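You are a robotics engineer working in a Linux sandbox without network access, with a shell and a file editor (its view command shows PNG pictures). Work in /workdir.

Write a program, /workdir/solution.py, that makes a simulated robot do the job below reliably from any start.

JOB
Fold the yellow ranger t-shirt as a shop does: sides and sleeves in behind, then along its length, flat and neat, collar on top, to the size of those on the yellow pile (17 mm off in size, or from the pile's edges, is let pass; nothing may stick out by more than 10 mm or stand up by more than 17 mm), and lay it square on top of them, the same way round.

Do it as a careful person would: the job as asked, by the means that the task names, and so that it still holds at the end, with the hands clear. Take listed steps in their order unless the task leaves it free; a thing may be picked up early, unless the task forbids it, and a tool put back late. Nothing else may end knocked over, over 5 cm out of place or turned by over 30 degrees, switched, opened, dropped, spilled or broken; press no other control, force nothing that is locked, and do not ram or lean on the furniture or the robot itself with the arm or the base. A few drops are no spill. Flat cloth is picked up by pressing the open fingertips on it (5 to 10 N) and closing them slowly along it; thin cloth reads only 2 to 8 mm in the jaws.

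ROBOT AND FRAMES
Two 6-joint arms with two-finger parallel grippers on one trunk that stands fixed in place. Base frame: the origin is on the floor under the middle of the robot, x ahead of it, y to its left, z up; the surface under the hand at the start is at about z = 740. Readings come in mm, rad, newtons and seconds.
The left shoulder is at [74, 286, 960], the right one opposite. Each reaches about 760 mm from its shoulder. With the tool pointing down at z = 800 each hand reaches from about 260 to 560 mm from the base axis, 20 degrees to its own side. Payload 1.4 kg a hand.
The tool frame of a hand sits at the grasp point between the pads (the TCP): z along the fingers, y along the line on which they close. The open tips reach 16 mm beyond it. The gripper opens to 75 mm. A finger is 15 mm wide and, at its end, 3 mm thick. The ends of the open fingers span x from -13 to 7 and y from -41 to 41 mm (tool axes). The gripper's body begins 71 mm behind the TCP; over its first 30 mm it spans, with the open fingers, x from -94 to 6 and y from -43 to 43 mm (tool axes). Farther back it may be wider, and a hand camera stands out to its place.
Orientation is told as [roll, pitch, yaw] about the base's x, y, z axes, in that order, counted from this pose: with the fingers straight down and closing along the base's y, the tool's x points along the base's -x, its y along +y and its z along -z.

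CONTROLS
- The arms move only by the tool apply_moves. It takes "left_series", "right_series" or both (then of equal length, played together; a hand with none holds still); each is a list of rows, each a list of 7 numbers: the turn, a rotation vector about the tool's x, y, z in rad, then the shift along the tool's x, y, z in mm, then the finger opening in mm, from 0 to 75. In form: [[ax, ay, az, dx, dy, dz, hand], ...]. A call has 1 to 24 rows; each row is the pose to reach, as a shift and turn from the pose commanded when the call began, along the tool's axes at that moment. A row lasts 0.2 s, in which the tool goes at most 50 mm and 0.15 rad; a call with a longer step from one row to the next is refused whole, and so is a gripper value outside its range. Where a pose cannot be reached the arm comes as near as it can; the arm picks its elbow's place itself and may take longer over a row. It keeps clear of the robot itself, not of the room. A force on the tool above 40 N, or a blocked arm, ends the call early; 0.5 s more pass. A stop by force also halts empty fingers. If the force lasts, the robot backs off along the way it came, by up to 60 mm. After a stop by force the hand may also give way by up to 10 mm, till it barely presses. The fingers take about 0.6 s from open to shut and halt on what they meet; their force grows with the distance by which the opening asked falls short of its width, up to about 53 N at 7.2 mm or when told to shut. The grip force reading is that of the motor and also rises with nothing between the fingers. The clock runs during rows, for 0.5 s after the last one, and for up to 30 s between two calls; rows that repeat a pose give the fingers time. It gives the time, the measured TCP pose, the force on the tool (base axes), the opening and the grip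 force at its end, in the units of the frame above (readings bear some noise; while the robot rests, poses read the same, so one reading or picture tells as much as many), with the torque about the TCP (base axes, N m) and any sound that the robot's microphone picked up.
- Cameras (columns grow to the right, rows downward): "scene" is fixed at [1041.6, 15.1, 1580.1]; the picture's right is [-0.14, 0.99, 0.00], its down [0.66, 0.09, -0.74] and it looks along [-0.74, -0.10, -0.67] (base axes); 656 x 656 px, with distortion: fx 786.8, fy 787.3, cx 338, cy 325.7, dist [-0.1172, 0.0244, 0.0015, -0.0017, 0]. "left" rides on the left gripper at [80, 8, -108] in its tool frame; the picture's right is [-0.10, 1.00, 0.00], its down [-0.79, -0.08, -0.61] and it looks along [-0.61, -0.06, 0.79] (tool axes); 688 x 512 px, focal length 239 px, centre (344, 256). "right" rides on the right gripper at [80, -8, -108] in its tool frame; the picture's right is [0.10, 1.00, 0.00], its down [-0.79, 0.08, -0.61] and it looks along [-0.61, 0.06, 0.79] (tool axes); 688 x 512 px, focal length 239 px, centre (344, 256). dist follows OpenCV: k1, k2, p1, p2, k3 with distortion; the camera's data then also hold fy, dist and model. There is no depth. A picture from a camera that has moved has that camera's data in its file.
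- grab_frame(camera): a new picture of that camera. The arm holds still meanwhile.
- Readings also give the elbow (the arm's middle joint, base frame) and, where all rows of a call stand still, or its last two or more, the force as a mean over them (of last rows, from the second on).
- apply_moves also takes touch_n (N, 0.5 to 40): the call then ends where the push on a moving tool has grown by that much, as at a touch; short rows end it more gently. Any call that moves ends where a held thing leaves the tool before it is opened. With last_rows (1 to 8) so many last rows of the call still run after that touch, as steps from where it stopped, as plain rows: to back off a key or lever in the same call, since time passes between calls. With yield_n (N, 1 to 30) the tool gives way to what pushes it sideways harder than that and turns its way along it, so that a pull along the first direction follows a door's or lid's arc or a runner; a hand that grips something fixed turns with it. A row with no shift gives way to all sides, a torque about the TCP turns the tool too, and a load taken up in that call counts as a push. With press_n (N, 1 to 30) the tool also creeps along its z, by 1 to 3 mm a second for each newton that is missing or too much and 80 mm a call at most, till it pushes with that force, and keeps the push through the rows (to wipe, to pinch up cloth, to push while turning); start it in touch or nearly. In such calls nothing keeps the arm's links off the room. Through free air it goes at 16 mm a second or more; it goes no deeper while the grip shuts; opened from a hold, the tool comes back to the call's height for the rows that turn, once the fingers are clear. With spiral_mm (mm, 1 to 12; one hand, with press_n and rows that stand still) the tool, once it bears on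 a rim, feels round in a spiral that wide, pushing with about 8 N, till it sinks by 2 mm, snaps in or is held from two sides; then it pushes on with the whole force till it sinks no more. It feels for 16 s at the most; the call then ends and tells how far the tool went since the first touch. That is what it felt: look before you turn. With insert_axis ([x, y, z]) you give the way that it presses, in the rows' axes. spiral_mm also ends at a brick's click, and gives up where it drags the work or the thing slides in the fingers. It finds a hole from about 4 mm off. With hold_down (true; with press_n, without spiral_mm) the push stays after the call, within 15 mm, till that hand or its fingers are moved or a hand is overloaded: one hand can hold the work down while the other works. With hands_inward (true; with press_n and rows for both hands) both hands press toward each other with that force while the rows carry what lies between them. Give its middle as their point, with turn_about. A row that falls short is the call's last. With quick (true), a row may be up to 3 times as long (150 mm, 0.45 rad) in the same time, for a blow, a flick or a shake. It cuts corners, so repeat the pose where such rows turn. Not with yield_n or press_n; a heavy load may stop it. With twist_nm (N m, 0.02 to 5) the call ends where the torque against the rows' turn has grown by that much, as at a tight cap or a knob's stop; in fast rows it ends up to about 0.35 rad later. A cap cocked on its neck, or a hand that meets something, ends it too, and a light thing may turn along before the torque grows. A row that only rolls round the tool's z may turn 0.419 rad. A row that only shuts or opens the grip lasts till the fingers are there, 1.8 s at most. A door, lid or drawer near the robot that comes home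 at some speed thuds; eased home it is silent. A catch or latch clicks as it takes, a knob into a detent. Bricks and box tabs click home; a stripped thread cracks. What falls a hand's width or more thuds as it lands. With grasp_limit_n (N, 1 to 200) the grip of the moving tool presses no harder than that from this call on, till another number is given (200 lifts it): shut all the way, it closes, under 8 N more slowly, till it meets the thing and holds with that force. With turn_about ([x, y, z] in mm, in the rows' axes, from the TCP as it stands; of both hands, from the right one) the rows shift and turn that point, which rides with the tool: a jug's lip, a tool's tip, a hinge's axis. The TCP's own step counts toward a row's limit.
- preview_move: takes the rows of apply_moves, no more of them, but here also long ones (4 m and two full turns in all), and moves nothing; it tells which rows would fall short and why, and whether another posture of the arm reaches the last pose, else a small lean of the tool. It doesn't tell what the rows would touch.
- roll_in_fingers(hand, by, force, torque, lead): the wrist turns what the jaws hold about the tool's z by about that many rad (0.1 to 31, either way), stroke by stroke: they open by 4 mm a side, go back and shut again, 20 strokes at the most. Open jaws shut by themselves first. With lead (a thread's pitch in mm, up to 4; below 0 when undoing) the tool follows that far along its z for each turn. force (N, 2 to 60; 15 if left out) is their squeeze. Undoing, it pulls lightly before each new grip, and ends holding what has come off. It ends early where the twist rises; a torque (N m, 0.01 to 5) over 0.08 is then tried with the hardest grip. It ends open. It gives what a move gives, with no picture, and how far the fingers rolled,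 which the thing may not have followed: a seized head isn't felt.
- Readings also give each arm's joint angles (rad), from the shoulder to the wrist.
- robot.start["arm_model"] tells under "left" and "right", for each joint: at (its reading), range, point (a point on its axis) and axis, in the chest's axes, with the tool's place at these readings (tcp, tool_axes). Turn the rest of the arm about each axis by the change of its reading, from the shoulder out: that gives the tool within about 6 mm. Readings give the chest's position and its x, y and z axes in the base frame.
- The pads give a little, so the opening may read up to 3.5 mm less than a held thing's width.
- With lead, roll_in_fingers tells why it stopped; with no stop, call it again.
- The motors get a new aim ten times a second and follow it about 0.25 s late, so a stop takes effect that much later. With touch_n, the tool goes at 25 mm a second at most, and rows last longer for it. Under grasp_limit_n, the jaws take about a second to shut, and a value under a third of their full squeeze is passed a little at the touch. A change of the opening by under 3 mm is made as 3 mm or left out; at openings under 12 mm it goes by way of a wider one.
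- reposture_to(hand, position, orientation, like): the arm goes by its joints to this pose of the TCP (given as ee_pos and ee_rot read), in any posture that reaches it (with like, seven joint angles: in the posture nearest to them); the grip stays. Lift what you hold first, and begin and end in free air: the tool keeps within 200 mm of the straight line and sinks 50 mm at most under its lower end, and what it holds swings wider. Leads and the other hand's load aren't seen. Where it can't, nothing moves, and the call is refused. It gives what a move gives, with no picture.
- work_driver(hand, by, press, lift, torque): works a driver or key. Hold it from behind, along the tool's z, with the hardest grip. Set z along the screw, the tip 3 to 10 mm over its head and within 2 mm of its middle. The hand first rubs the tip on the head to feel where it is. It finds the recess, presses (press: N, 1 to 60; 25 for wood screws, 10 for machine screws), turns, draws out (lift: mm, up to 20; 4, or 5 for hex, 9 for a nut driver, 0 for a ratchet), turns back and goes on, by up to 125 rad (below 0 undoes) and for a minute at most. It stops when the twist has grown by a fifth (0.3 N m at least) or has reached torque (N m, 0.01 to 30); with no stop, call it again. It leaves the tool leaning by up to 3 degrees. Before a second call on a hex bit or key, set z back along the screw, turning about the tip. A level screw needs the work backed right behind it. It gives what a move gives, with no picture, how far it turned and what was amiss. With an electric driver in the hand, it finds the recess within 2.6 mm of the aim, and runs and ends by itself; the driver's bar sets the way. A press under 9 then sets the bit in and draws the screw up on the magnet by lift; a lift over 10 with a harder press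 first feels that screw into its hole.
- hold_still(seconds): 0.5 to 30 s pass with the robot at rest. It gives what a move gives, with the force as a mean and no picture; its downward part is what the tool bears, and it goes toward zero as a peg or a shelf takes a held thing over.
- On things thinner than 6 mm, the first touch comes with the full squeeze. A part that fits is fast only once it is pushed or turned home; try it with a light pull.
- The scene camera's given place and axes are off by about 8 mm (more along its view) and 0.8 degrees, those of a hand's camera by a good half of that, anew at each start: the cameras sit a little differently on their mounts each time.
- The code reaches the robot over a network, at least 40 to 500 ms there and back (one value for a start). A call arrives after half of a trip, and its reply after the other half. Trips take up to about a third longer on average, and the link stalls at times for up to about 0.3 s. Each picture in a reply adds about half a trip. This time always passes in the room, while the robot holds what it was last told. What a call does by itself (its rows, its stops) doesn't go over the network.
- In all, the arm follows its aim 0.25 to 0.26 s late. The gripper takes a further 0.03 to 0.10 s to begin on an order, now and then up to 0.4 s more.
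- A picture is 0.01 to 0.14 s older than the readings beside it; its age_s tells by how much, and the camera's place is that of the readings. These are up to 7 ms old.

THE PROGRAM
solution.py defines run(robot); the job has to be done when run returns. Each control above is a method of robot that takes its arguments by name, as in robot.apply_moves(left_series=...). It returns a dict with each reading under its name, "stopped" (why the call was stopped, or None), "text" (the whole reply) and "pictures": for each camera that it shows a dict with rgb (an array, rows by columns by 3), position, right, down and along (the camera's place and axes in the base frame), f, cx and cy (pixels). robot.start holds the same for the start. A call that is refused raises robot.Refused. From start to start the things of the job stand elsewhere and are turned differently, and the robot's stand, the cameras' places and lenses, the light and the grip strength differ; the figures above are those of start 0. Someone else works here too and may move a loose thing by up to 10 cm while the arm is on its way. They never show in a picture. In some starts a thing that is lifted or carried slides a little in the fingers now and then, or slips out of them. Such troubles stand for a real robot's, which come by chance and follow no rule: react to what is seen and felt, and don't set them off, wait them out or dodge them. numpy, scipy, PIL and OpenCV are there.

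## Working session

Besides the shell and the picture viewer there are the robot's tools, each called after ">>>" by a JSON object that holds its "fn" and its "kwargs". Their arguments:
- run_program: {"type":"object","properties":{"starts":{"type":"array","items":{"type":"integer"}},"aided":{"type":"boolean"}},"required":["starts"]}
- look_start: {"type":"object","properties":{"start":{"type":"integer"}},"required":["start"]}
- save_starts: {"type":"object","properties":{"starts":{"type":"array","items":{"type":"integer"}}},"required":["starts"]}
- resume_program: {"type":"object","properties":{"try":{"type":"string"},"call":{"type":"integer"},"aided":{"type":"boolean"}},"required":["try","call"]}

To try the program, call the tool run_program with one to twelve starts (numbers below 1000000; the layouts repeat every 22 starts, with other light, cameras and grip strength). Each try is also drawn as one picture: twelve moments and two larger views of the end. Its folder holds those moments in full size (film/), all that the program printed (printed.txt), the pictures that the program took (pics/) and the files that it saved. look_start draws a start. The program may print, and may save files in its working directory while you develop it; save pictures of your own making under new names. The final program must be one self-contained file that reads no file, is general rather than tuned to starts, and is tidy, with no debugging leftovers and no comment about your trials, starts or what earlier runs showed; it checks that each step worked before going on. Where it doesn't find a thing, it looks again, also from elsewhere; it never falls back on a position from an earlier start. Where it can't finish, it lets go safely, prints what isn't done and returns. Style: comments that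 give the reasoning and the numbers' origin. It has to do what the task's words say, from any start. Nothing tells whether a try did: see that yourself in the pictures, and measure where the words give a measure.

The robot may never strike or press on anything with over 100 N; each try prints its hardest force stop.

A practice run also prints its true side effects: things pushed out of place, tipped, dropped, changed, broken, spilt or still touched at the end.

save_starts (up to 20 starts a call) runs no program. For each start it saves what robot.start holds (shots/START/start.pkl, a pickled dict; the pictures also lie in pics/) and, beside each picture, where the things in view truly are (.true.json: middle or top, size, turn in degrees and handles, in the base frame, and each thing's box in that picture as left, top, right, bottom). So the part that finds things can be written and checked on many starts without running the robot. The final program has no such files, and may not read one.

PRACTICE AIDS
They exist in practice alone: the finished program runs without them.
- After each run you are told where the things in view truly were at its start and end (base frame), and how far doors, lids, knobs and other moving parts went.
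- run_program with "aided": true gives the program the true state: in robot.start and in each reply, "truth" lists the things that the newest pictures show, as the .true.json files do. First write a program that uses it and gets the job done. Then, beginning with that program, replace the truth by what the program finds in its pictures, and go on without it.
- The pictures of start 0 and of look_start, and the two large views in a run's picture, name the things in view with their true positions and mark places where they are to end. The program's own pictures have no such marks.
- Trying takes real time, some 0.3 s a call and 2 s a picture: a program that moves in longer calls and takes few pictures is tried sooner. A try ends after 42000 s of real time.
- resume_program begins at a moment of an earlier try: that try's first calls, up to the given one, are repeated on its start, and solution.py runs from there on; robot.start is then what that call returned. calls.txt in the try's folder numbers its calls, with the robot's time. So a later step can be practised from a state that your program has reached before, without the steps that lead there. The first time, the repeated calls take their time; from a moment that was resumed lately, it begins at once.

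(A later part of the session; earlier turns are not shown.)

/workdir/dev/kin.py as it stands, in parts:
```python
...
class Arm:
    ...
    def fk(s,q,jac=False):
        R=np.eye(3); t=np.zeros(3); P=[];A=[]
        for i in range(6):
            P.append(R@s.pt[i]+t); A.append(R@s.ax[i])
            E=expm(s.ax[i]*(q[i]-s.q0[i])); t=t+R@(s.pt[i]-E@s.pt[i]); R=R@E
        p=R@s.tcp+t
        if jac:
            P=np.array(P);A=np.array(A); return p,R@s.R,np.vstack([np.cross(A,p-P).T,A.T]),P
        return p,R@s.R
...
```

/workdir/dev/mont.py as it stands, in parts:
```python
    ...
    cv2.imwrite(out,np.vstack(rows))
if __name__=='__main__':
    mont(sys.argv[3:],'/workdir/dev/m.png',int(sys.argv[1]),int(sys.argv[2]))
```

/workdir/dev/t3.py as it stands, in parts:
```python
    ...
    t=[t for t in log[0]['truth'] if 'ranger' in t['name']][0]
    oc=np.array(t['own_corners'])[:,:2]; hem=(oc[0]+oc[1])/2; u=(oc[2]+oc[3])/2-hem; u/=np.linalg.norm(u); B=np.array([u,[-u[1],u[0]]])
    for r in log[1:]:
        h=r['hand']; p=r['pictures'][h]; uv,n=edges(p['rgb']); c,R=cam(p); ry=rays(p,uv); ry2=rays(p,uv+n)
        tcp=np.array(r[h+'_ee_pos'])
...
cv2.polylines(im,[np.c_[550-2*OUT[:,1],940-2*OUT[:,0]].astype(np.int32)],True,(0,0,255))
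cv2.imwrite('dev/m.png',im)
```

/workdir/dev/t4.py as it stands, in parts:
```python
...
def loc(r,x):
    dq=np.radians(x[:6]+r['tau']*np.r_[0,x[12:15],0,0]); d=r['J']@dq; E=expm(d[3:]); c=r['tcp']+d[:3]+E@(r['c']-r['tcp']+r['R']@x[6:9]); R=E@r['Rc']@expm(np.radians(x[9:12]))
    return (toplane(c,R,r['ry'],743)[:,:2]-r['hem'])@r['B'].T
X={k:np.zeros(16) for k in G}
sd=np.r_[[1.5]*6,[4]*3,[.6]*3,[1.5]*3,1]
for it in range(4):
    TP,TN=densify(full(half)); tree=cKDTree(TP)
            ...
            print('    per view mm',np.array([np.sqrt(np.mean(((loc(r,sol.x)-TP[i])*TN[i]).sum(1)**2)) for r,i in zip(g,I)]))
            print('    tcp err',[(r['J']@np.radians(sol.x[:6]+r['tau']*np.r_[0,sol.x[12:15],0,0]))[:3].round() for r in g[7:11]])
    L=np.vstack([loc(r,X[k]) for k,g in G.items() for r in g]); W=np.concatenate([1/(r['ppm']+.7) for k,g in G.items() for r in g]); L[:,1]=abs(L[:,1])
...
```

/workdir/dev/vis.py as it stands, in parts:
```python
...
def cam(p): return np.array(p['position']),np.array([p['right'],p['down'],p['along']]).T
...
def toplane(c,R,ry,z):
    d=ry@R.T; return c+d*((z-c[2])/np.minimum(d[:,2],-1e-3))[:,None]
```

```bash
cd /workdir; python3 - <<'E'
s=open('dev/t4.py').read()
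s=s.replace("toplane(c,R,r['ry'],743)","toplane(c,R,np.c_[r['ry'][:,:2]*(1+x[16]/100+x[17]/100*(r['ry'][:,:2]**2).sum(1))[:,None]+x[18:20]/100,r['ry'][:,2]],743)")
s=s.replace("np.zeros(16)","np.zeros(20)").replace("[1.5]*3,1]","[1.5]*3,1,2,2,1,1]").replace("range(4)","range(6)").replace("it==3","it==5")
s=s.replace("            print('    tcp","            if 0: print('    tcp")
open('dev/t5.py','w').write(s)
E
python3 dev/t5.py 2>/dev/null
```

```text
fk err [0.3 0.2 0.3 0.  0.1 0.1] [ 0.  0.  0. -0. -0. -0.]
(5, 'left') dq [ 0.1 -0.   0.6 -1.4 -0.3 -0.2] cam [-5.9  5.8  6.8] [0.1 0.2 0.1] sag [0.2 0.6 1.7] [-0.2  1.6 -0.2 -0.   1.3] rms 0.58
    per view mm [1.6 2.6 1.  1.2 1.  0.9 0.9 1.1 1.1 1.6 1.2 1.7 1.6 1.3]
(5, 'right') dq [-0.3 -0.1  0.6 -0.8 -0.5  0.2] cam [-6.8  2.1  8.6] [ 0.2 -0.2 -0.2] sag [0.1 0.6 4.3] [0.1 1.5 0.3 1.1 1.4] rms 0.64
    per view mm [0.9 2.1 1.8 2.1 1.4 0.7 1.5 1.5 0.6 2.  0.8 1.3 2.5 1.3]
(8, 'left') dq [-0.1  0.7 -0.8  0.8 -0.1 -2.1] cam [-4.2  4.3  1.2] [ 0.1 -0.4 -0.1] sag [-0.   0.2  1.2] [ 0.5  1.5  0.3 -0.4  1.3] rms 0.61
    per view mm [1.3 1.8 1.5 2.4 2.2 0.9 1.3 1.8 1.2 1.9 1.3 1.  1.8 1.2]
(8, 'right') dq [ 0.1  3.6 -1.5  0.7  0.9  0.2] cam [ -2.   -0.4 -11.3] [ 0.5 -0.1 -0. ] sag [-1.3  1.2 -3.4] [0.1 2.8 0.2 0.1 1.2] rms 0.75
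    per view mm [1.6 3.1 1.7 1.8 1.8 1.1 2.1 1.4 1.6 2.  1.7 1.7 2.6 1.5]
(13, 'left') dq [ 0.6  2.1 -0.9  0.3  2.   0.8] cam [-11.5  -3.7  -2. ] [0.1 0.2 0.1] sag [-0.8  0.7 -0.1] [ 0.1  1.4  0.4 -0.   0.3] rms 0.60
    per view mm [0.7 3.  1.1 1.5 2.2 0.6 1.5 1.5 1.5 1.6 0.9 1.3 2.  1.4]
(13, 'right') dq [ 0.6  0.8 -0.8  0.   1.9  2.1] cam [ 2.   1.7 -7.6] [-0.5  0.1  0.1] sag [-0.2  1.2  5.7] [-0.4  1.2  0.1 -0.1  0.7] rms 0.49
    per view mm [1.7 3.6 1.6 1.2 0.8 1.2 0.9 0.9 1.  1.5 1.1 1.4 1.5 1.5]
(19, 'left') dq [ 0.1  7.6 -4.6  5.8  2.6  3.9] cam [ -1.2  -0.2 -15.3] [ 0.4 -0.7  1.3] sag [-2.5  0.6 -7.3] [-0.2  4.5  2.3 -0.2 -0.3] rms 1.17
    per view mm [1.9 nan 2.4 3.4 3.9 2.2 1.9 1.1 2.3 3.5 2.2 3.8 5.2 2.8]
(19, 'right') dq [-0.3 -1.4  2.  -1.6 -0.3  5.3] cam [-3.3 -0.7  7. ] [-0.2  0.1  0.2] sag [ 0.5 -0.1  1.5] [-0.5  1.9  1.   0.4  0.7] rms 0.66
    per view mm [1.6 2.8 2.4 2.5 1.3 1.5 1.7 1.8 0.8 1.6 1.3 1.5 4.  2.1]
[[0.0, 0.0], [0.0, 166.4], [262.8, 165.8], [247.7, 205.0], [339.2, 263.6], [396.8, 163.4], [435.9, 65.9], [447.2, 54.9], [439.2, 40.8], [433.4, 14.5], [434.0, 0.0]]
```

```bash
cd /workdir; cat > dev/ortho.py <<'E'
import sys; sys.path.insert(0,'/workdir/dev')
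from vis import *
def ortho(p,z=742,xr=(0,1000),yr=(-900,800),res=2.0,grid=100):
    x,y=np.meshgrid(np.arange(xr[1],xr[0],-res),np.arange(yr[1],yr[0],-res),indexing='ij')
    c,R=cam(p); Q=(np.stack([x,y,np.full_like(x,z)],-1)-c)@R
    w=np.maximum(Q[...,2],1); a,b=Q[...,0]/w,Q[...,1]/w
    if p.get('dist') is not None:
        k=p['dist']; r2=np.minimum(a*a+b*b,1); s=1+k[0]*r2+k[1]*r2*r2; a,b=a*s,b*s
    im=cv2.remap(np.ascontiguousarray(p['rgb'][...,::-1]),(a*p['f']+p['cx']).astype(np.float32),(b*p['f']+p['cy']).astype(np.float32),cv2.INTER_LINEAR)
    if grid:
        for gx in range(-1000,1500,grid):
            for gy in range(-1000,1500,grid):
                u,v=int((yr[1]-gy)/res),int((xr[1]-gx)/res); cv2.drawMarker(im,(u,v),(255,0,0) if gy else (0,0,255),cv2.MARKER_CROSS,9 if gx%500==0 else 5,1)
    return im
if __name__=='__main__':
    ims=[]
    for s in (10,14,20,9,15,6,3,7):
        st=pickle.load(open(f'shots/{s}/start.pkl','rb')); row=[]
        for h in ('left','right'):
            row.append(ortho(st['pictures'][h],res=4,xr=(-100,1100),yr=(-900,900)))
        im=np.hstack([row[0][:,:225],row[1][:,225:]]); cv2.putText(im,str(s),(5,20),0,.7,(0,0,255),2); ims.append(im)
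    cv2.imwrite('dev/m.png',np.vstack([np.hstack(ims[:4]),np.hstack(ims[4:])]))
    log=pickle.load(open('runs/005_start8/log.pkl','rb'))
    a=ortho(log[-2]['pictures']['right'],800,(180,520),(-640,-300),.5); b=ortho(log[-10]['pictures']['right'],800,(180,520),(-640,-300),.5)
    cv2.imwrite('dev/m2.png',np.hstack([a,b]))
E
python3 dev/ortho.py
```

```text
(no output)
```

View /workdir/dev/m.png

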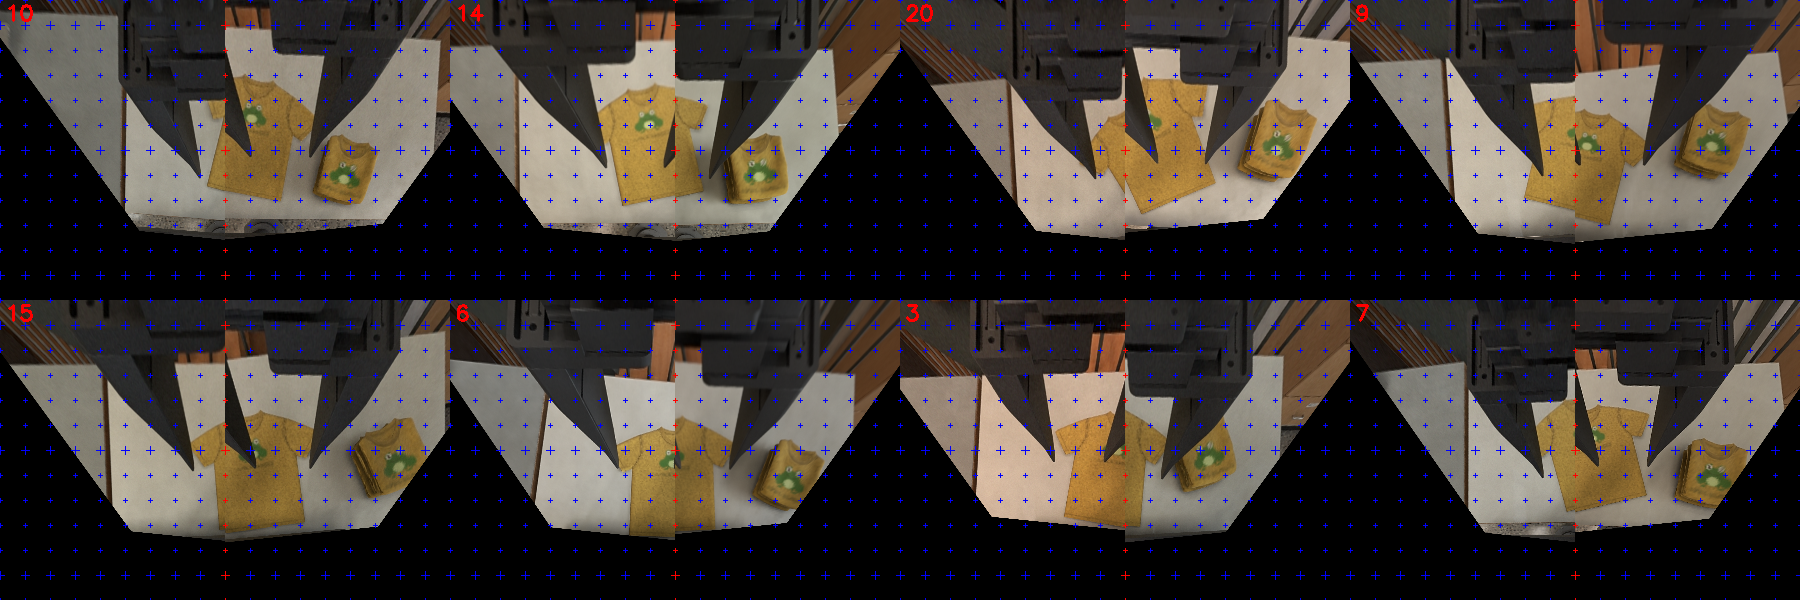

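View /workdir/dev/m2.png

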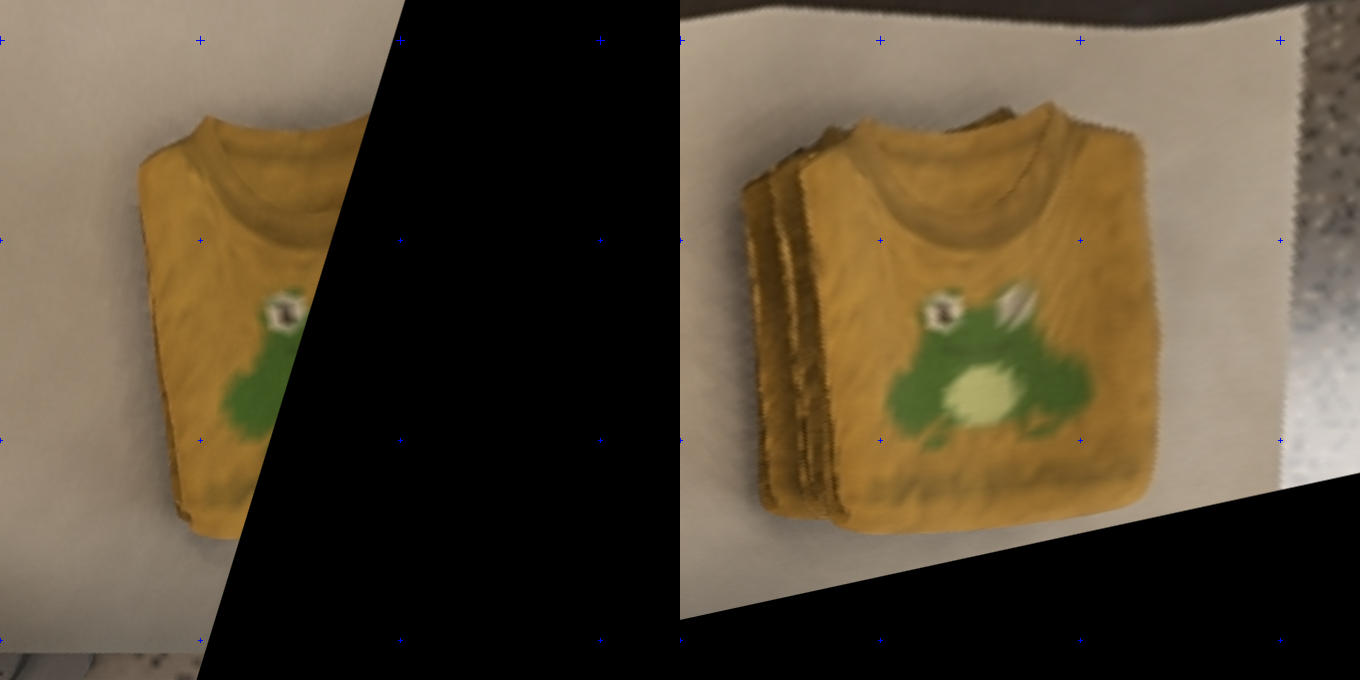

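```bash
cd /workdir; cat > dev/lib0.py <<'E'
import os, pickle, re, time
import numpy as np
from scipy.spatial.transform import Rotation as Rot
HANDS=('left','right')
R0=np.diag([-1.,1,-1])
TIP=np.array([-1.,0,16]); Z=np.array([0,0,1.])
rad=np.radians
def rmat(rpy): return Rot.from_euler('xyz',rpy).as_matrix()@R0
def rpy(R): return Rot.from_matrix(R@R0).as_euler('xyz')
def expm(w):
    t=np.linalg.norm(w)
    if t<1e-12: return np.eye(3)
    x,y,z=np.asarray(w)/t; K=np.array([[0,-z,y],[z,0,-x],[-y,x,0]]); return np.eye(3)+np.sin(t)*K+(1-np.cos(t))*K@K
def logm(R): return Rot.from_matrix(R).as_rotvec()
def unit(a): return np.array([np.cos(a),np.sin(a)])
def perp(u): return np.array([-u[1],u[0]])
def ang(u): return np.arctan2(u[1],u[0])
def wrap(a): return (a+np.pi)%(2*np.pi)-np.pi
BASE={'left':np.array([60.,300]),'right':np.array([60.,-300])}
# key = [x,y,z of the tips, yaw, lean x, lean y]
def pose(k):
    R=expm([k[5],-k[4],0])@expm([0,0,k[3]])@R0
    return k[:3]-R@TIP,R
def joints(h,p,R):
    W=p+R@[-44.1,0,-166.3]; r=W[:2]-BASE[h]; az=ang(r); e=np.r_[unit(az),0]; n=np.array([-e[1],e[0],0]); z=R[:,2]
    d=z-(z@n)*n; d/=np.linalg.norm(d); w=np.array([np.linalg.norm(r)-20-74*(d@e),W[2]-960-74*d[2]]); L=np.linalg.norm(w)
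    a,b=264.,252.2
    A=np.arccos(np.clip((a*a+L*L-b*b)/(2*a*L),-1,1)); B=np.arccos(np.clip((a*a+b*b-L*L)/(2*a*b),-1,1))
    q2=np.arctan2(w[0],w[1])-A; q3=np.pi-B+0.240; q4=np.arctan2(d@e,d[2])%(2*np.pi)-q2-q3
    a5=np.cross(n,d); q6=np.arctan2(np.cross(a5,R[:,0])@z,a5@R[:,0])
    return L,np.array([az,q2,q3,q4,np.pi/2+np.arcsin(z@n),q6])
def slack(h,k):
    L,q=joints(h,*pose(k))
    return min((503-L)/200,1.48-abs(q[3]),1.98-abs(q[5]),2.95-q[2],q[1]+1.4)
def key(h,xy,z,yaw,lean=(0,0),level=False,quiet=False):
    """least extra lean that brings the pose into reach; level: lean only about the closing line"""
    k=np.r_[xy,z,yaw,lean]; out=(k[:2]-BASE[h])/np.linalg.norm(k[:2]-BASE[h])
    if level: f=unit(yaw); out=f*np.sign(f@out)
    best=None
    for t in np.arange(0,0.8 if level else 1.3,0.035):
        c=k.copy(); c[4:]+=t*out; s=slack(h,c)
        if s>=0: return c
        if best is None or s>best[0]: best=(s,c)
    if not quiet: print('UNREACHABLE',h,np.round(k,2),round(best[0],2))
    return best[1]
class Rig:
    def __init__(s,robot):
        s.robot=robot; s.r=robot.start; s.gap={h:75. for h in HANDS}; s.cmd={h:s.meas(h) for h in HANDS}; s.key={}; s.log=open('log.txt','w'); s.t0=time.time(); s.pics=[]; s.truth=s.r.get('truth')
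    def meas(s,h): return np.array(s.r[h+'_ee_pos']),rmat(s.r[h+'_ee_rot'])
    def tip(s,h): p,R=s.meas(h); return p+R@TIP
    def say(s,*a): print('%6.1f w%4d'%(s.r['t'],time.time()-s.t0),*a,file=s.log,flush=True)
    def note(s,what,hs):
        s.say(what,'|',' | '.join('%s tip %s err %s F %s gap %.1f %.0fN'%(h[0],s.tip(h).round(),(s.tip(h)-s.key[h][:3]).round() if h in s.key else '',np.round(s.r[h+'_wrist_force']),s.r[h+'_finger_gap'],s.r[h+'_gripper_force']) for h in hs),s.r['stopped'] or '')
    def jump(s,h,k):
        p,R=pose(k); q=joints(h,p,R)[1]
        s.r=s.robot.reposture_to(hand=h,position=p.tolist(),orientation=rpy(R).tolist()); s.cmd[h]=(p,R); s.key[h]=k.copy(); s.note('jump',[h])
    def play(s,paths,what='play',**kw):
        """paths: hand -> list of (key, gap), one a row"""
        n=len(next(iter(paths.values()))); i=0
        while i<n:
            m=min(24,n-i); args={}
            for h,path in paths.items():
                p0,Ra=s.cmd[h]; rows=[]
                for k,g in path[i:i+m]:
                    p,R=pose(k); rows.append([*logm(Ra.T@R).tolist(),*(Ra.T@(p-p0)).tolist(),float(g)])
                args[h+'_series']=rows
            s.r=s.robot.apply_moves(**args,**kw); done=m
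            if s.r['stopped']:
                mm=re.search(r'row (\d+)',s.r['stopped']); done=int(mm.group(1)) if mm else m
            for h,path in paths.items():
                k,g=path[i+done-1]; s.key[h]=k.copy(); s.gap[h]=g; s.cmd[h]=s.meas(h) if s.r['stopped'] else pose(k)
            s.note(what,paths)
            if s.r['stopped']:
                if 'left the tool' not in s.r['stopped']: return False
                # go on from where the hands stand
                for h,path in paths.items():
                    p,R=s.cmd[h]; s.key[h][:3]=p+R@TIP
                rest={h:[k for k,g in path[i+done-1:]] for h,path in paths.items()}
                return s.go(rest,gap={h:path[-1][1] for h,path in paths.items()},what=what+'+')
            i+=m
        return True
    def go(s,keys,speed=150,gap=None,what='go',hold=0,**kw):
        K={h:np.array([s.key[h]]+(list(k) if np.ndim(k)==2 else [k])) for h,k in keys.items()}
        T=0
        for h,k in K.items():
            P=[pose(x) for x in k]
            T=np.maximum(T,[max(np.linalg.norm(b[0]-a[0])/min(speed*.2,42),np.linalg.norm(logm(a[1].T@b[1]))/0.125,1e-3) for a,b in zip(P,P[1:])])
        T=np.r_[0,np.cumsum(T)]; n=max(1,int(np.ceil(T[-1]))); t=np.r_[np.arange(1,n+1)/n*T[-1],[T[-1]]*hold]
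        paths={}
        for h,k in K.items():
            g=s.gap[h] if gap is None else gap[h] if isinstance(gap,dict) else gap
            paths[h]=[(np.array([np.interp(x,T,c) for c in k.T]),g) for x in t]
            w=min(slack(h,k) for k,g in paths[h])
            if w<-0.05: s.say('PATH slack',h,round(w,2))
        return s.play(paths,what,**kw)
    def still(s,gaps,what,**kw):
        s.r=s.robot.apply_moves(**{h+'_series':[[0]*6+[float(g)] for g in gs] for h,gs in gaps.items()},**kw)
        for h,gs in gaps.items():
            s.gap[h]=gs[-1]
            if s.r['stopped'] or kw: s.cmd[h]=s.meas(h)
        s.note(what,gaps)
    def pinch(s,keys,opening,press=7,steps=5):
        """keys: at the cloth's height; the hands are above them"""
        up=lambda k,d:k+np.r_[0,0,d,0,0,0]
        op=opening if isinstance(opening,dict) else {h:opening for h in keys}
        s.go({h:[up(k,30),up(k,12)] for h,k in keys.items()},gap=op,what='hover')
        fix={h:np.r_[np.clip(up(k,9)[:3]-s.tip(h),-10,10),0,0,0] for h,k in keys.items()}
        s.go({h:up(k,7)+fix[h] for h,k in keys.items()},what='trim')
        s.still({h:[op[h]]*4 for h in keys},'press',press_n=press)
        s.still({h:list(np.linspace(op[h],0,steps+1)[1:])+[0] for h in keys},'shut',press_n=press)
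        if s.r['stopped']: s.still({h:[0,0] for h in keys},'shut2')
        for h in keys: s.key[h][:3]=s.tip(h)
    def shot(s,name,*cams):
        for c in cams:
            r=s.robot.grab_frame(camera=c); s.pics.append((name,c,r['pictures'][c])); 
            if r.get('truth') and any('ranger' in t['name'] for t in r['truth']): s.truth=r['truth']
        t=s.shirt(); s.say('SHOT',name,'own',t['own_corners'],'neck',t['neck'],'top',t['top_z'],'open',t['lies_open'],'cor',t['corners'])
        pickle.dump(s.pics,open('pics.pkl','wb'))
    def shirt(s): return [t for t in s.truth if 'ranger' in t['name']][0]
START=int(re.search(r'start(\d+)',os.getcwd()).group(1)) if re.search(r'start(\d+)',os.getcwd()) else -1
E
cat > dev/t6.py <<'E'
import sys; sys.path.insert(0,'dev')
from lib0 import *
for s in (5,8):
  log=pickle.load(open(f'runs/005_start{s}/log.pkl','rb'))
  for r in log[1::4]:
    h=r['hand']; L,q=joints(h,np.array(r[h+'_ee_pos']),rmat(r[h+'_ee_rot'])); print(h,round(L),q.round(2),np.array(r[h+'_joint angles'])[[0,1,3,4,5,6]].round(2))
E
python3 dev/t6.py | head -8
cat > solution.py <<'E'
import os
def run(robot):
    print(os.getcwd(), os.listdir('.'), __file__ if '__file__' in globals() else None)
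E
```

```text
left 411 [-0.49  0.2   1.54  1.41  1.56 -0.49] [0.49 0.2  1.54 1.41 1.56 0.49]
left 433 [-0.3   0.18  1.39  1.24  1.54 -1.08] [0.3  0.18 1.39 1.24 1.54 1.08]
left 347 [-0.61  0.44  1.91  0.79  1.56 -0.61] [0.61 0.44 1.91 0.78 1.56 0.61]
left 378 [-0.07 -0.17  1.74  1.2   1.62  1.16] [ 0.07 -0.17  1.74  1.2   1.62 -1.16]
right 489 [0.52 0.3  0.89 1.25 1.62 0.54] [0.52 0.3  0.89 1.25 1.52 0.55]
right 446 [0.44 0.67 1.29 0.99 1.58 0.44] [0.44 0.67 1.3  0.99 1.57 0.44]
right 482 [0.61 0.93 0.97 1.22 1.58 1.13] [0.61 0.93 0.97 1.22 1.57 1.13]
left 410 [-0.49  0.2   1.54  1.41  1.58 -0.49] [0.49 0.2  1.54 1.41 1.58 0.49]
```

>>> {"fn": "run_program", "kwargs": {"starts": [5]}}

```text
start 5: the program ran to its end; ended at 0 s after 0 calls; force stops 0; side effects: none; picture: runs/006_start5/film.png
truly, at the start (base frame, mm): yellow ranger t-shirt middle [450.0, -26.0, 742.0], its own corners (two of the hem, then the upper outer ends) [[257.0, 183.0, 742.0], [190.0, -143.0, 742.0], [512.0, -297.0, 743.0], [613.0, 198.0, 743.0]], the middle of its top edge [649.0, -67.0, 742.0], 100% lying open; folded yellow t-shirt middle [331.0, -508.0, 792.0], turned -75.0 degrees; folded yellow t-shirt middle [342.0, -505.0, 771.0], turned -74.0 degrees; folded yellow t-shirt middle [335.0, -499.0, 750.0], turned -77.0 degrees
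truly, at the end (base frame, mm): yellow ranger t-shirt middle [450.0, -26.0, 742.0], its own corners (two of the hem, then the upper outer ends) [[257.0, 183.0, 742.0], [190.0, -143.0, 742.0], [512.0, -297.0, 743.0], [613.0, 198.0, 743.0]], the middle of its top edge [649.0, -67.0, 742.0], 100% lying open; folded yellow t-shirt middle [331.0, -508.0, 792.0], turned -75.0 degrees; folded yellow t-shirt middle [342.0, -505.0, 771.0], turned -74.0 degrees; folded yellow t-shirt middle [335.0, -499.0, 750.0], turned -77.0 degrees
/workdir/runs/006_start5 ['.link', 'solution.py', 'printed.txt', 'pics'] solution.py
```

```bash
cd /workdir; python3 - <<'E'
s=open('dev/lib0.py').read()
s=s.replace("def pinch(s,keys,opening,press=7,steps=5):","def pinch(s,keys,opening,press=7,steps=5,anchor=None):")
s=s.replace("""        s.still({h:list(np.linspace(op[h],0,steps+1)[1:])+[0] for h in keys},'shut',press_n=press)
""","""        args={}
        for h in keys:
            a=np.zeros(3) if anchor is None else s.cmd[h][1].T@np.r_[anchor[h],0]
            args[h+'_series']=[[0,0,0,*(a*(op[h]-g)/2).tolist(),float(g)] for g in list(np.linspace(op[h],0,steps+1)[1:])+[0]]
        s.r=s.robot.apply_moves(**args,press_n=press); s.note('shut',keys)
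        for h in keys: s.gap[h]=0; s.cmd[h]=s.meas(h)
""")
open('dev/lib0.py','w').write(s)
E
cat > dev/exp1.py <<'E'
V=START//22
ZT=743
def frame(rig,flipped=False):
    t=rig.shirt(); oc=np.array(t['own_corners'])[:,:2]; hem=(oc[0]+oc[1])/2; u=np.array(t['neck'][:2])-hem; u/=np.linalg.norm(u)
    return hem,u
def look(rig,name):
    rig.jump('right',key('right',(400,-50),1050,rad(70))); rig.jump('left',key('left',(430,330),1050,rad(-100)))
    rig.shot(name,'right','left')
def up(k,d): return k+np.r_[0,0,d,0,0,0]
def release(rig,hs,op=25,away=None):
    rig.still({h:[op/2,op,op] for h in hs},'open')
    rig.go({h:[up(rig.key[h],25)+(np.r_[away,0,0,0,0] if away is not None else 0),up(rig.key[h],80)+(np.r_[away,0,0,0,0] if away is not None else 0)] for h in hs},what='rise')
def take(rig,keys,op,**kw):
    for h,k in keys.items(): rig.jump(h,key(h,k[:2],k[2]+70,k[3],k[4:]))
    rig.pinch(keys,op,**kw)
def pair(mid,th,half,z,lean=0):
    u=unit(th); ln=-perp(u)*lean
    return {'left':key('left',mid+u*half,z,th,ln),'right':key('right',mid-u*half,z,th,ln)}
def path(steps): return {h:[s[h] for s in steps] for h in steps[0]}
TH=rad(67); HEM=np.array([385.,-60]); U=unit(TH); N=perp(U)
def run(robot):
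    rig=Rig(robot); hem,u=frame(rig); v=perp(u); th=ang(u)
    P=lambda a,b:hem+a*u+b*v
    a0,a1={2:(70,320),9:(35,270),8:(60,300)}.get(V,(35,385)); op={1:22,3:40}.get(V,30)
    rig.jump('left',key('left',(350,330),950,0))
    keys={'left':key('left',P(a1,95),ZT,th,level=True),'right':key('right',P(a0,95),ZT,th,level=True)}
    half=(a1-a0)/2; mid=P((a0+a1)/2,95)
    if V==8:
        for h,k in keys.items(): rig.jump(h,up(k,70))
        rig.go({h:up(k,8) for h,k in keys.items()}); rig.still({h:[75]*4 for h in keys},'press',press_n=5)
        end=HEM+U*(a0+a1)/2+N*95+[40,0]
        for h in keys: rig.key[h][:3]=rig.tip(h)
        rig.go(path([pair(mid+(end-mid)*s,th+(TH-th)*s,half,ZT-1) for s in np.linspace(.1,1,10)]),speed=80,press_n=5)
        rig.go({h:up(rig.key[h],80) for h in keys}); look(rig,'slid'); return
    take(rig,keys,op)
    if V==9:
        end=HEM+U*(a0+a1)/2+N*95+[40,0]
        rig.go(path([pair(mid+(end-mid)*s,th+(TH-th)*s,half,ZT+15) for s in np.linspace(0,1,10)]),speed=100)
        release(rig,HANDS); look(rig,'dragged'); return
    am=(a0+a1)/2
    if V in (6,7,10):
        # fold under, near side first
        end=HEM+U*am+N*80; H=175
        rig.go(path([pair(mid,th,half,ZT+30),pair(mid-v*20,th,half,ZT+H)]+[pair(mid-v*20+(end-N*190-mid+v*20)*s,th+(TH-th)*s,half,ZT+H) for s in (.33,.66,1)]))
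        rig.shot('hang','scene')
        rig.go(path([pair(end-N*190+N*20,TH,half,ZT+140),pair(end-N*30,TH,half,ZT+25),pair(end,TH,half,ZT+6)]))
        release(rig,HANDS); look(rig,'U1')
        t=rig.shirt(); oc=np.array(t['own_corners'])[:,:2]; c=oc[np.argmin(oc[:2]@N)]
        hem=c+N*166; keys={'left':key('left',hem+U*a1-N*95,ZT,TH,level=True),'right':key('right',hem+U*a0-N*95,ZT,TH,level=True)}
        keys['left']=key('left',hem+U*a1-N*95,ZT,TH+rad(0),level=False) if slack('left',keys['left'])<0 else keys['left']
        take(rig,keys,30); m=hem+U*am-N*95; far={6:150,7:110,10:170}[V]
        rig.go(path([pair(m+N*15,TH,half,ZT+60),pair(m+N*70,TH,half,ZT+140),pair(m+N*far,TH,half,ZT+155)])); rig.shot('hang2','scene')
        rig.go(path([pair(m+N*(far-15),TH,half,ZT+125),pair(m+N*60,TH,half,ZT+70),pair(m+N*10,TH,half,ZT+20),pair(m-N*(0 if V==7 else 15),TH,half,ZT+6)]))
        release(rig,HANDS); look(rig,'U2')
        packet=hem+U*215; e=U
        k=key('right',packet,ZT+2,TH+np.pi/2,level=True)
        if slack('right',k)<0: k=key('right',packet,ZT+2,TH-np.pi/2)
        rig.jump('left',key('left',(330,420),950,0)); take(rig,{'right':k},36)
        rig.go({'right':[up(k,60),key('right',packet-U*60,ZT+200,k[3]),key('right',packet-U*150,ZT+290,k[3])]}); rig.shot('T3','scene','left','right')
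        return
    # flip with the first side
    kd={2:0.7,3:1.0}.get(V,0.85); L=351-op/2; end=HEM+U*am-N*(95-op/2); hang=end+N*(kd*L+20)
    hang[0]=max(hang[0],235)
    rig.go(path([pair(mid,th,half,ZT+30),pair(mid-v*15,th+(TH-th)*.2,half,ZT+170),pair((mid+hang)/2,th+(TH-th)*.6,half,ZT+300),pair(hang,TH,half,ZT+L+25)]),speed=170)
    rig.shot('hang','scene')
    rig.go(path([pair(hang+(end+N*20-hang)*s,TH,half,ZT+(L+15)*(1-s)+10*s) for s in (.05,.25,.5,.75,1)]+[pair(end,TH,half,ZT+5)]),speed=220 if V==4 else 140)
    release(rig,HANDS); look(rig,'S')
    # second side
    t=rig.shirt(); oc=np.array(t['own_corners'])[:,:2]; c=oc[np.argmax(oc[:2]@N)]; tipc=oc[2+np.argmax(oc[2:]@N)]
    d=np.array(t['neck'][:2])-c; th=ang(d)+np.arctan2(166,434); u=unit(th); v=perp(u); hem=c-v*166
    rig.say('frame',hem.round(),np.degrees(th),'sleeve',(tipc-hem)@u,(tipc-hem)@v)
    op=30 if V==3 else 36; ins=33 if V==3 else 24
    pts={'right':(22,166-ins),'left':(305,237-ins-3)}
    keys={h:key(h,P(a,b+op/2),ZT,th,level=True) for h,(a,b) in pts.items()}
    take(rig,keys,op,anchor=None if V==1 else {h:-v for h in HANDS})
    rig.shot('pinchB','right','left')
    steps=[]
    for s in np.linspace(0.12,1,8):
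        st={}
        for h,(a,b) in pts.items():
            r=b-95; st[h]=key(h,P(a,95+r*np.cos(np.pi*s)-(3 if s==1 else 0)),ZT+9*s+(0.6*r+8)*np.sin(np.pi*s),th)
        steps.append(st)
    rig.go(path(steps),speed=120); release(rig,HANDS,away=-v*8); look(rig,'B')
    # half fold
    t=rig.shirt(); oc=np.array(t['own_corners'])[:,:2]; h0=(oc[0]+oc[1])/2; hem=hem+u*((h0-hem)@u)
    rig.jump('right',key('right',(300,-330),1000,rad(45)))
    yaw=th-np.pi/2
    if V in(4,5):
        k=key('left',P(20,0),ZT,th,level=True); take(rig,{'left':k},70); ins=20; yaw=th
    else:
        k=key('left',P(24-18,0),ZT,yaw,level=True); take(rig,{'left':k},36,anchor={'left':u}); ins=24
    r=215-ins
    rig.go({'left':[key('left',P(215-r*np.cos(np.pi*s),0),ZT+14*s+0.68*r*np.sin(np.pi*s),yaw) for s in np.linspace(.1,.6,5)]},speed=140); rig.shot('half','right','scene')
    rig.go({'left':[key('left',P(215-r*np.cos(np.pi*s),0),ZT+14*s+0.68*r*np.sin(np.pi*s),yaw) for s in np.linspace(.7,1,4)]},speed=140)
    release(rig,['left'],op=60 if V in (4,5) else 25,away=None if V in (4,5) else u*8); look(rig,'H')
    # transfer
    pile=max([t for t in robot.start['truth'] if 'folded' in t['name']],key=lambda t:t['centre'][2]); pc=np.array(pile['centre'][:2]); pth=rad(pile['yaw']+90); pu=unit(pth)
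    rig.jump('left',key('left',(330,420),950,rad(-60)))
    yaw=th+np.pi/2; nose=P(219,0)
    if V in (0,2,4):
        lam=rad(45); c=np.r_[np.cos(lam)*u,np.sin(lam)]; g=46
        K=lambda low,z,g:key('right',low+c[:2]*g/2,z+c[2]*g/2,yaw,u*lam)
        rig.jump('right',K(nose-u*25,ZT+60,g)); rig.go({'right':K(nose-u*25,ZT+8,g)},gap=g); rig.go({'right':K(nose-u*25,ZT-8,g)},touch_n=3)
        z=rig.tip('right')[2]-c[2]*g/2-1
        rig.go({'right':K(nose+u*20,z,g)},speed=80); rig.shot('under','right','left')
        rig.play({'right':[(K(nose+u*20,z,x),x) for x in (38,30,22,14,6,0,0)]},'shut')
    else:
        k=key('right',nose+u*4,ZT+5,yaw,u*rad(15)); take(rig,{'right':k},50); 
    rig.shot('held','right','left')
    p0=rig.key['right'][:2]
    rig.go({'right':[key('right',p0,ZT+60,yaw,u*rad(30)),key('right',p0-u*20,ZT+200,yaw),key('right',p0-u*120,ZT+310,yaw)]}); rig.shot('hangT','left','scene')
    yaw2=pth-np.pi/2; a=p0-u*120; b=pc+pu*90
    rig.go({'right':[key('right',a+(b-a)*s,ZT+310,yaw+(yaw2-yaw)*s) for s in (.2,.4,.6,.8,1)]}); rig.shot('over','right','scene')
    end=pc-pu*100
    rig.go({'right':[key('right',b+(end+pu*15-b)*s,802+225*(1-s)+22*s,yaw2,pu*rad(45)*s) for s in (.05,.25,.5,.75,1)]+[key('right',end,802+12,yaw2,pu*rad(45))]},speed=120)
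    rig.still({'right':[12,24,24]},'open'); k=rig.key['right']
    rig.go({'right':[k+np.r_[-pu*35,10,0,0,0],k+np.r_[-pu*45,100,0,0,0]]})
    rig.jump('right',key('right',pc-pu*10,960,pth)); rig.shot('end','right')
    rig.jump('right',key('right',pc+perp(pu)*120,880,pth-np.pi/2)); rig.shot('end2','right')
E
cat > dev/fake.py <<'E'
import sys,pickle,json,os,numpy as np
# dry run: an ideal arm, no cloth
class Fake:
    class Refused(Exception): pass
    def __init__(s,M,n):
        s.M=M; s.start=pickle.load(open(f'/workdir/shots/{n}/start.pkl','rb')); T={}
        for c in('scene','left','right'):
            for t in json.load(open(f'/workdir/shots/{n}/pics/000_{c}.true.json'))['things']: T[str(t['centre'])]=t
        s.start['truth']=list(T.values()); s.r=dict(s.start); s.P={h:(np.array(s.r[h+'_ee_pos']),M['rmat'](s.r[h+'_ee_rot'])) for h in('left','right')}; s.n=0
    def out(s):
        for h,(p,R) in s.P.items(): s.r[h+'_ee_pos']=p.tolist(); s.r[h+'_ee_rot']=s.M['rpy'](R).tolist()
        return dict(s.r)
    def reposture_to(s,hand,position,orientation,**k): s.P[hand]=(np.array(position),s.M['rmat'](orientation)); s.r['t']+=1.5; return s.out()
    def apply_moves(s,**kw):
        for h in('left','right'):
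            rows=kw.get(h+'_series')
            if rows:
                a=np.array([[0]*7]+rows); assert len(rows)<=24
                assert np.linalg.norm(np.diff(a[:,3:6],axis=0),axis=1).max()<=50,'step'
                w=max(np.linalg.norm(s.M['logm'](s.M['expm'](x[:3]).T@s.M['expm'](y[:3]))) for x,y in zip(a,a[1:])); assert w<=0.15,('turn',w)
                p,R=s.P[h]; s.P[h]=(p+R@a[-1,3:6],R@s.M['expm'](a[-1,:3])); n=len(rows)
        s.r['t']+=n*.2+.8; return s.out()
    def hold_still(s,seconds): return s.out()
    def grab_frame(s,camera):
        M=s.M; s.n+=1
        if s.n==2 and 'HEM' in M:
            P=lambda a,b:(M['HEM']+a*M['U']+b*M['N']).tolist()+[742]
            t=[t for t in s.start['truth'] if 'ranger' in t['name']][0]; b=(166,-22,250,60) if M['V'] not in (6,7,10) else (-166,22,-250,-60)
            t.update(own_corners=[P(0,b[0]),P(0,b[1]),P(340,b[2]),P(340,b[3])],neck=P(434,0))
        return s.out()
if __name__=='__main__':
    for n in sys.argv[1:]:
        d=f'/tmp/dry_start{n}'; os.makedirs(d,exist_ok=True); os.chdir(d); M={}; exec(open('/workdir/solution.py').read(),M)
        print('--',n); f=Fake(M,int(n)%22); M['run'](f); print('t',round(f.r['t']),[l.strip()[13:] for l in open('log.txt') if 'PATH' in l])
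E
cat dev/lib0.py dev/exp1.py > solution.py; python3 dev/fake.py 8 30 52 74 96 118 140 162 184 206 228
```

```text
-- 8Traceback (most recent call last):
  File "/workdir/dev/fake.py", line 34, in <module>
    print('--',n); f=Fake(M,int(n)%22); M['run'](f); print('t',round(f.r['t']),[l.strip()[13:] for l in open('log.txt') if 'PATH' in l])
                                        ~~~~~~~~^^^
  File "<string>", line 150, in run
  File "<string>", line 41, in key
numpy._core._exceptions._UFuncOutputCastingError: Cannot cast ufunc 'add' output from dtype('float64') to dtype('int64') with casting rule 'same_kind'
```

```bash
cd /workdir; sed -i 's/k=np.r_\[xy,z,yaw,lean\]; out/k=np.r_[xy,z,yaw,lean].astype(float); out/' dev/lib0.py; cat dev/lib0.py dev/exp1.py > solution.py; python3 dev/fake.py 8 30 52 74 96 118 140 162 184 206 228
```

```text
-- 8
t 93 ['TH slack left -0.06']
-- 30
t 93 ['TH slack left -0.06']
-- 52
t 92 ['TH slack left -0.06']
-- 74
t 93 ['TH slack left -0.06']
-- 96
t 92 []
-- 118
t 93 []
-- 140
UNREACHABLE left [622.88 257.27 743.     1.17   0.     0.  ] -0.04
UNREACHABLE right [469.01 137.91 745.     2.74   0.     0.  ] -0.19
t 54 []
-- 162
UNREACHABLE left [622.88 257.27 743.     1.17   0.     0.  ] -0.04
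UNREACHABLE right [469.01 137.91 745.     2.74   0.     0.  ] -0.19
t 54 []
-- 184
t 14 []
-- 206
t 19 []
-- 228
UNREACHABLE left [622.88 257.27 743.     1.17   0.     0.  ] -0.04
UNREACHABLE right [469.01 137.91 745.     2.74   0.     0.  ] -0.19
t 55 []
```

```bash
cd /workdir; sed -i 's/^TH=rad(67); HEM=np.array(\[385.,-60\]);/TH=rad(67); HEM=np.array([385.,-60] if V not in (6,7,10) else [325.,-130]);/' dev/exp1.py; cat dev/lib0.py dev/exp1.py > solution.py; python3 dev/fake.py 140
```

```text
-- 140
t 54 []
```

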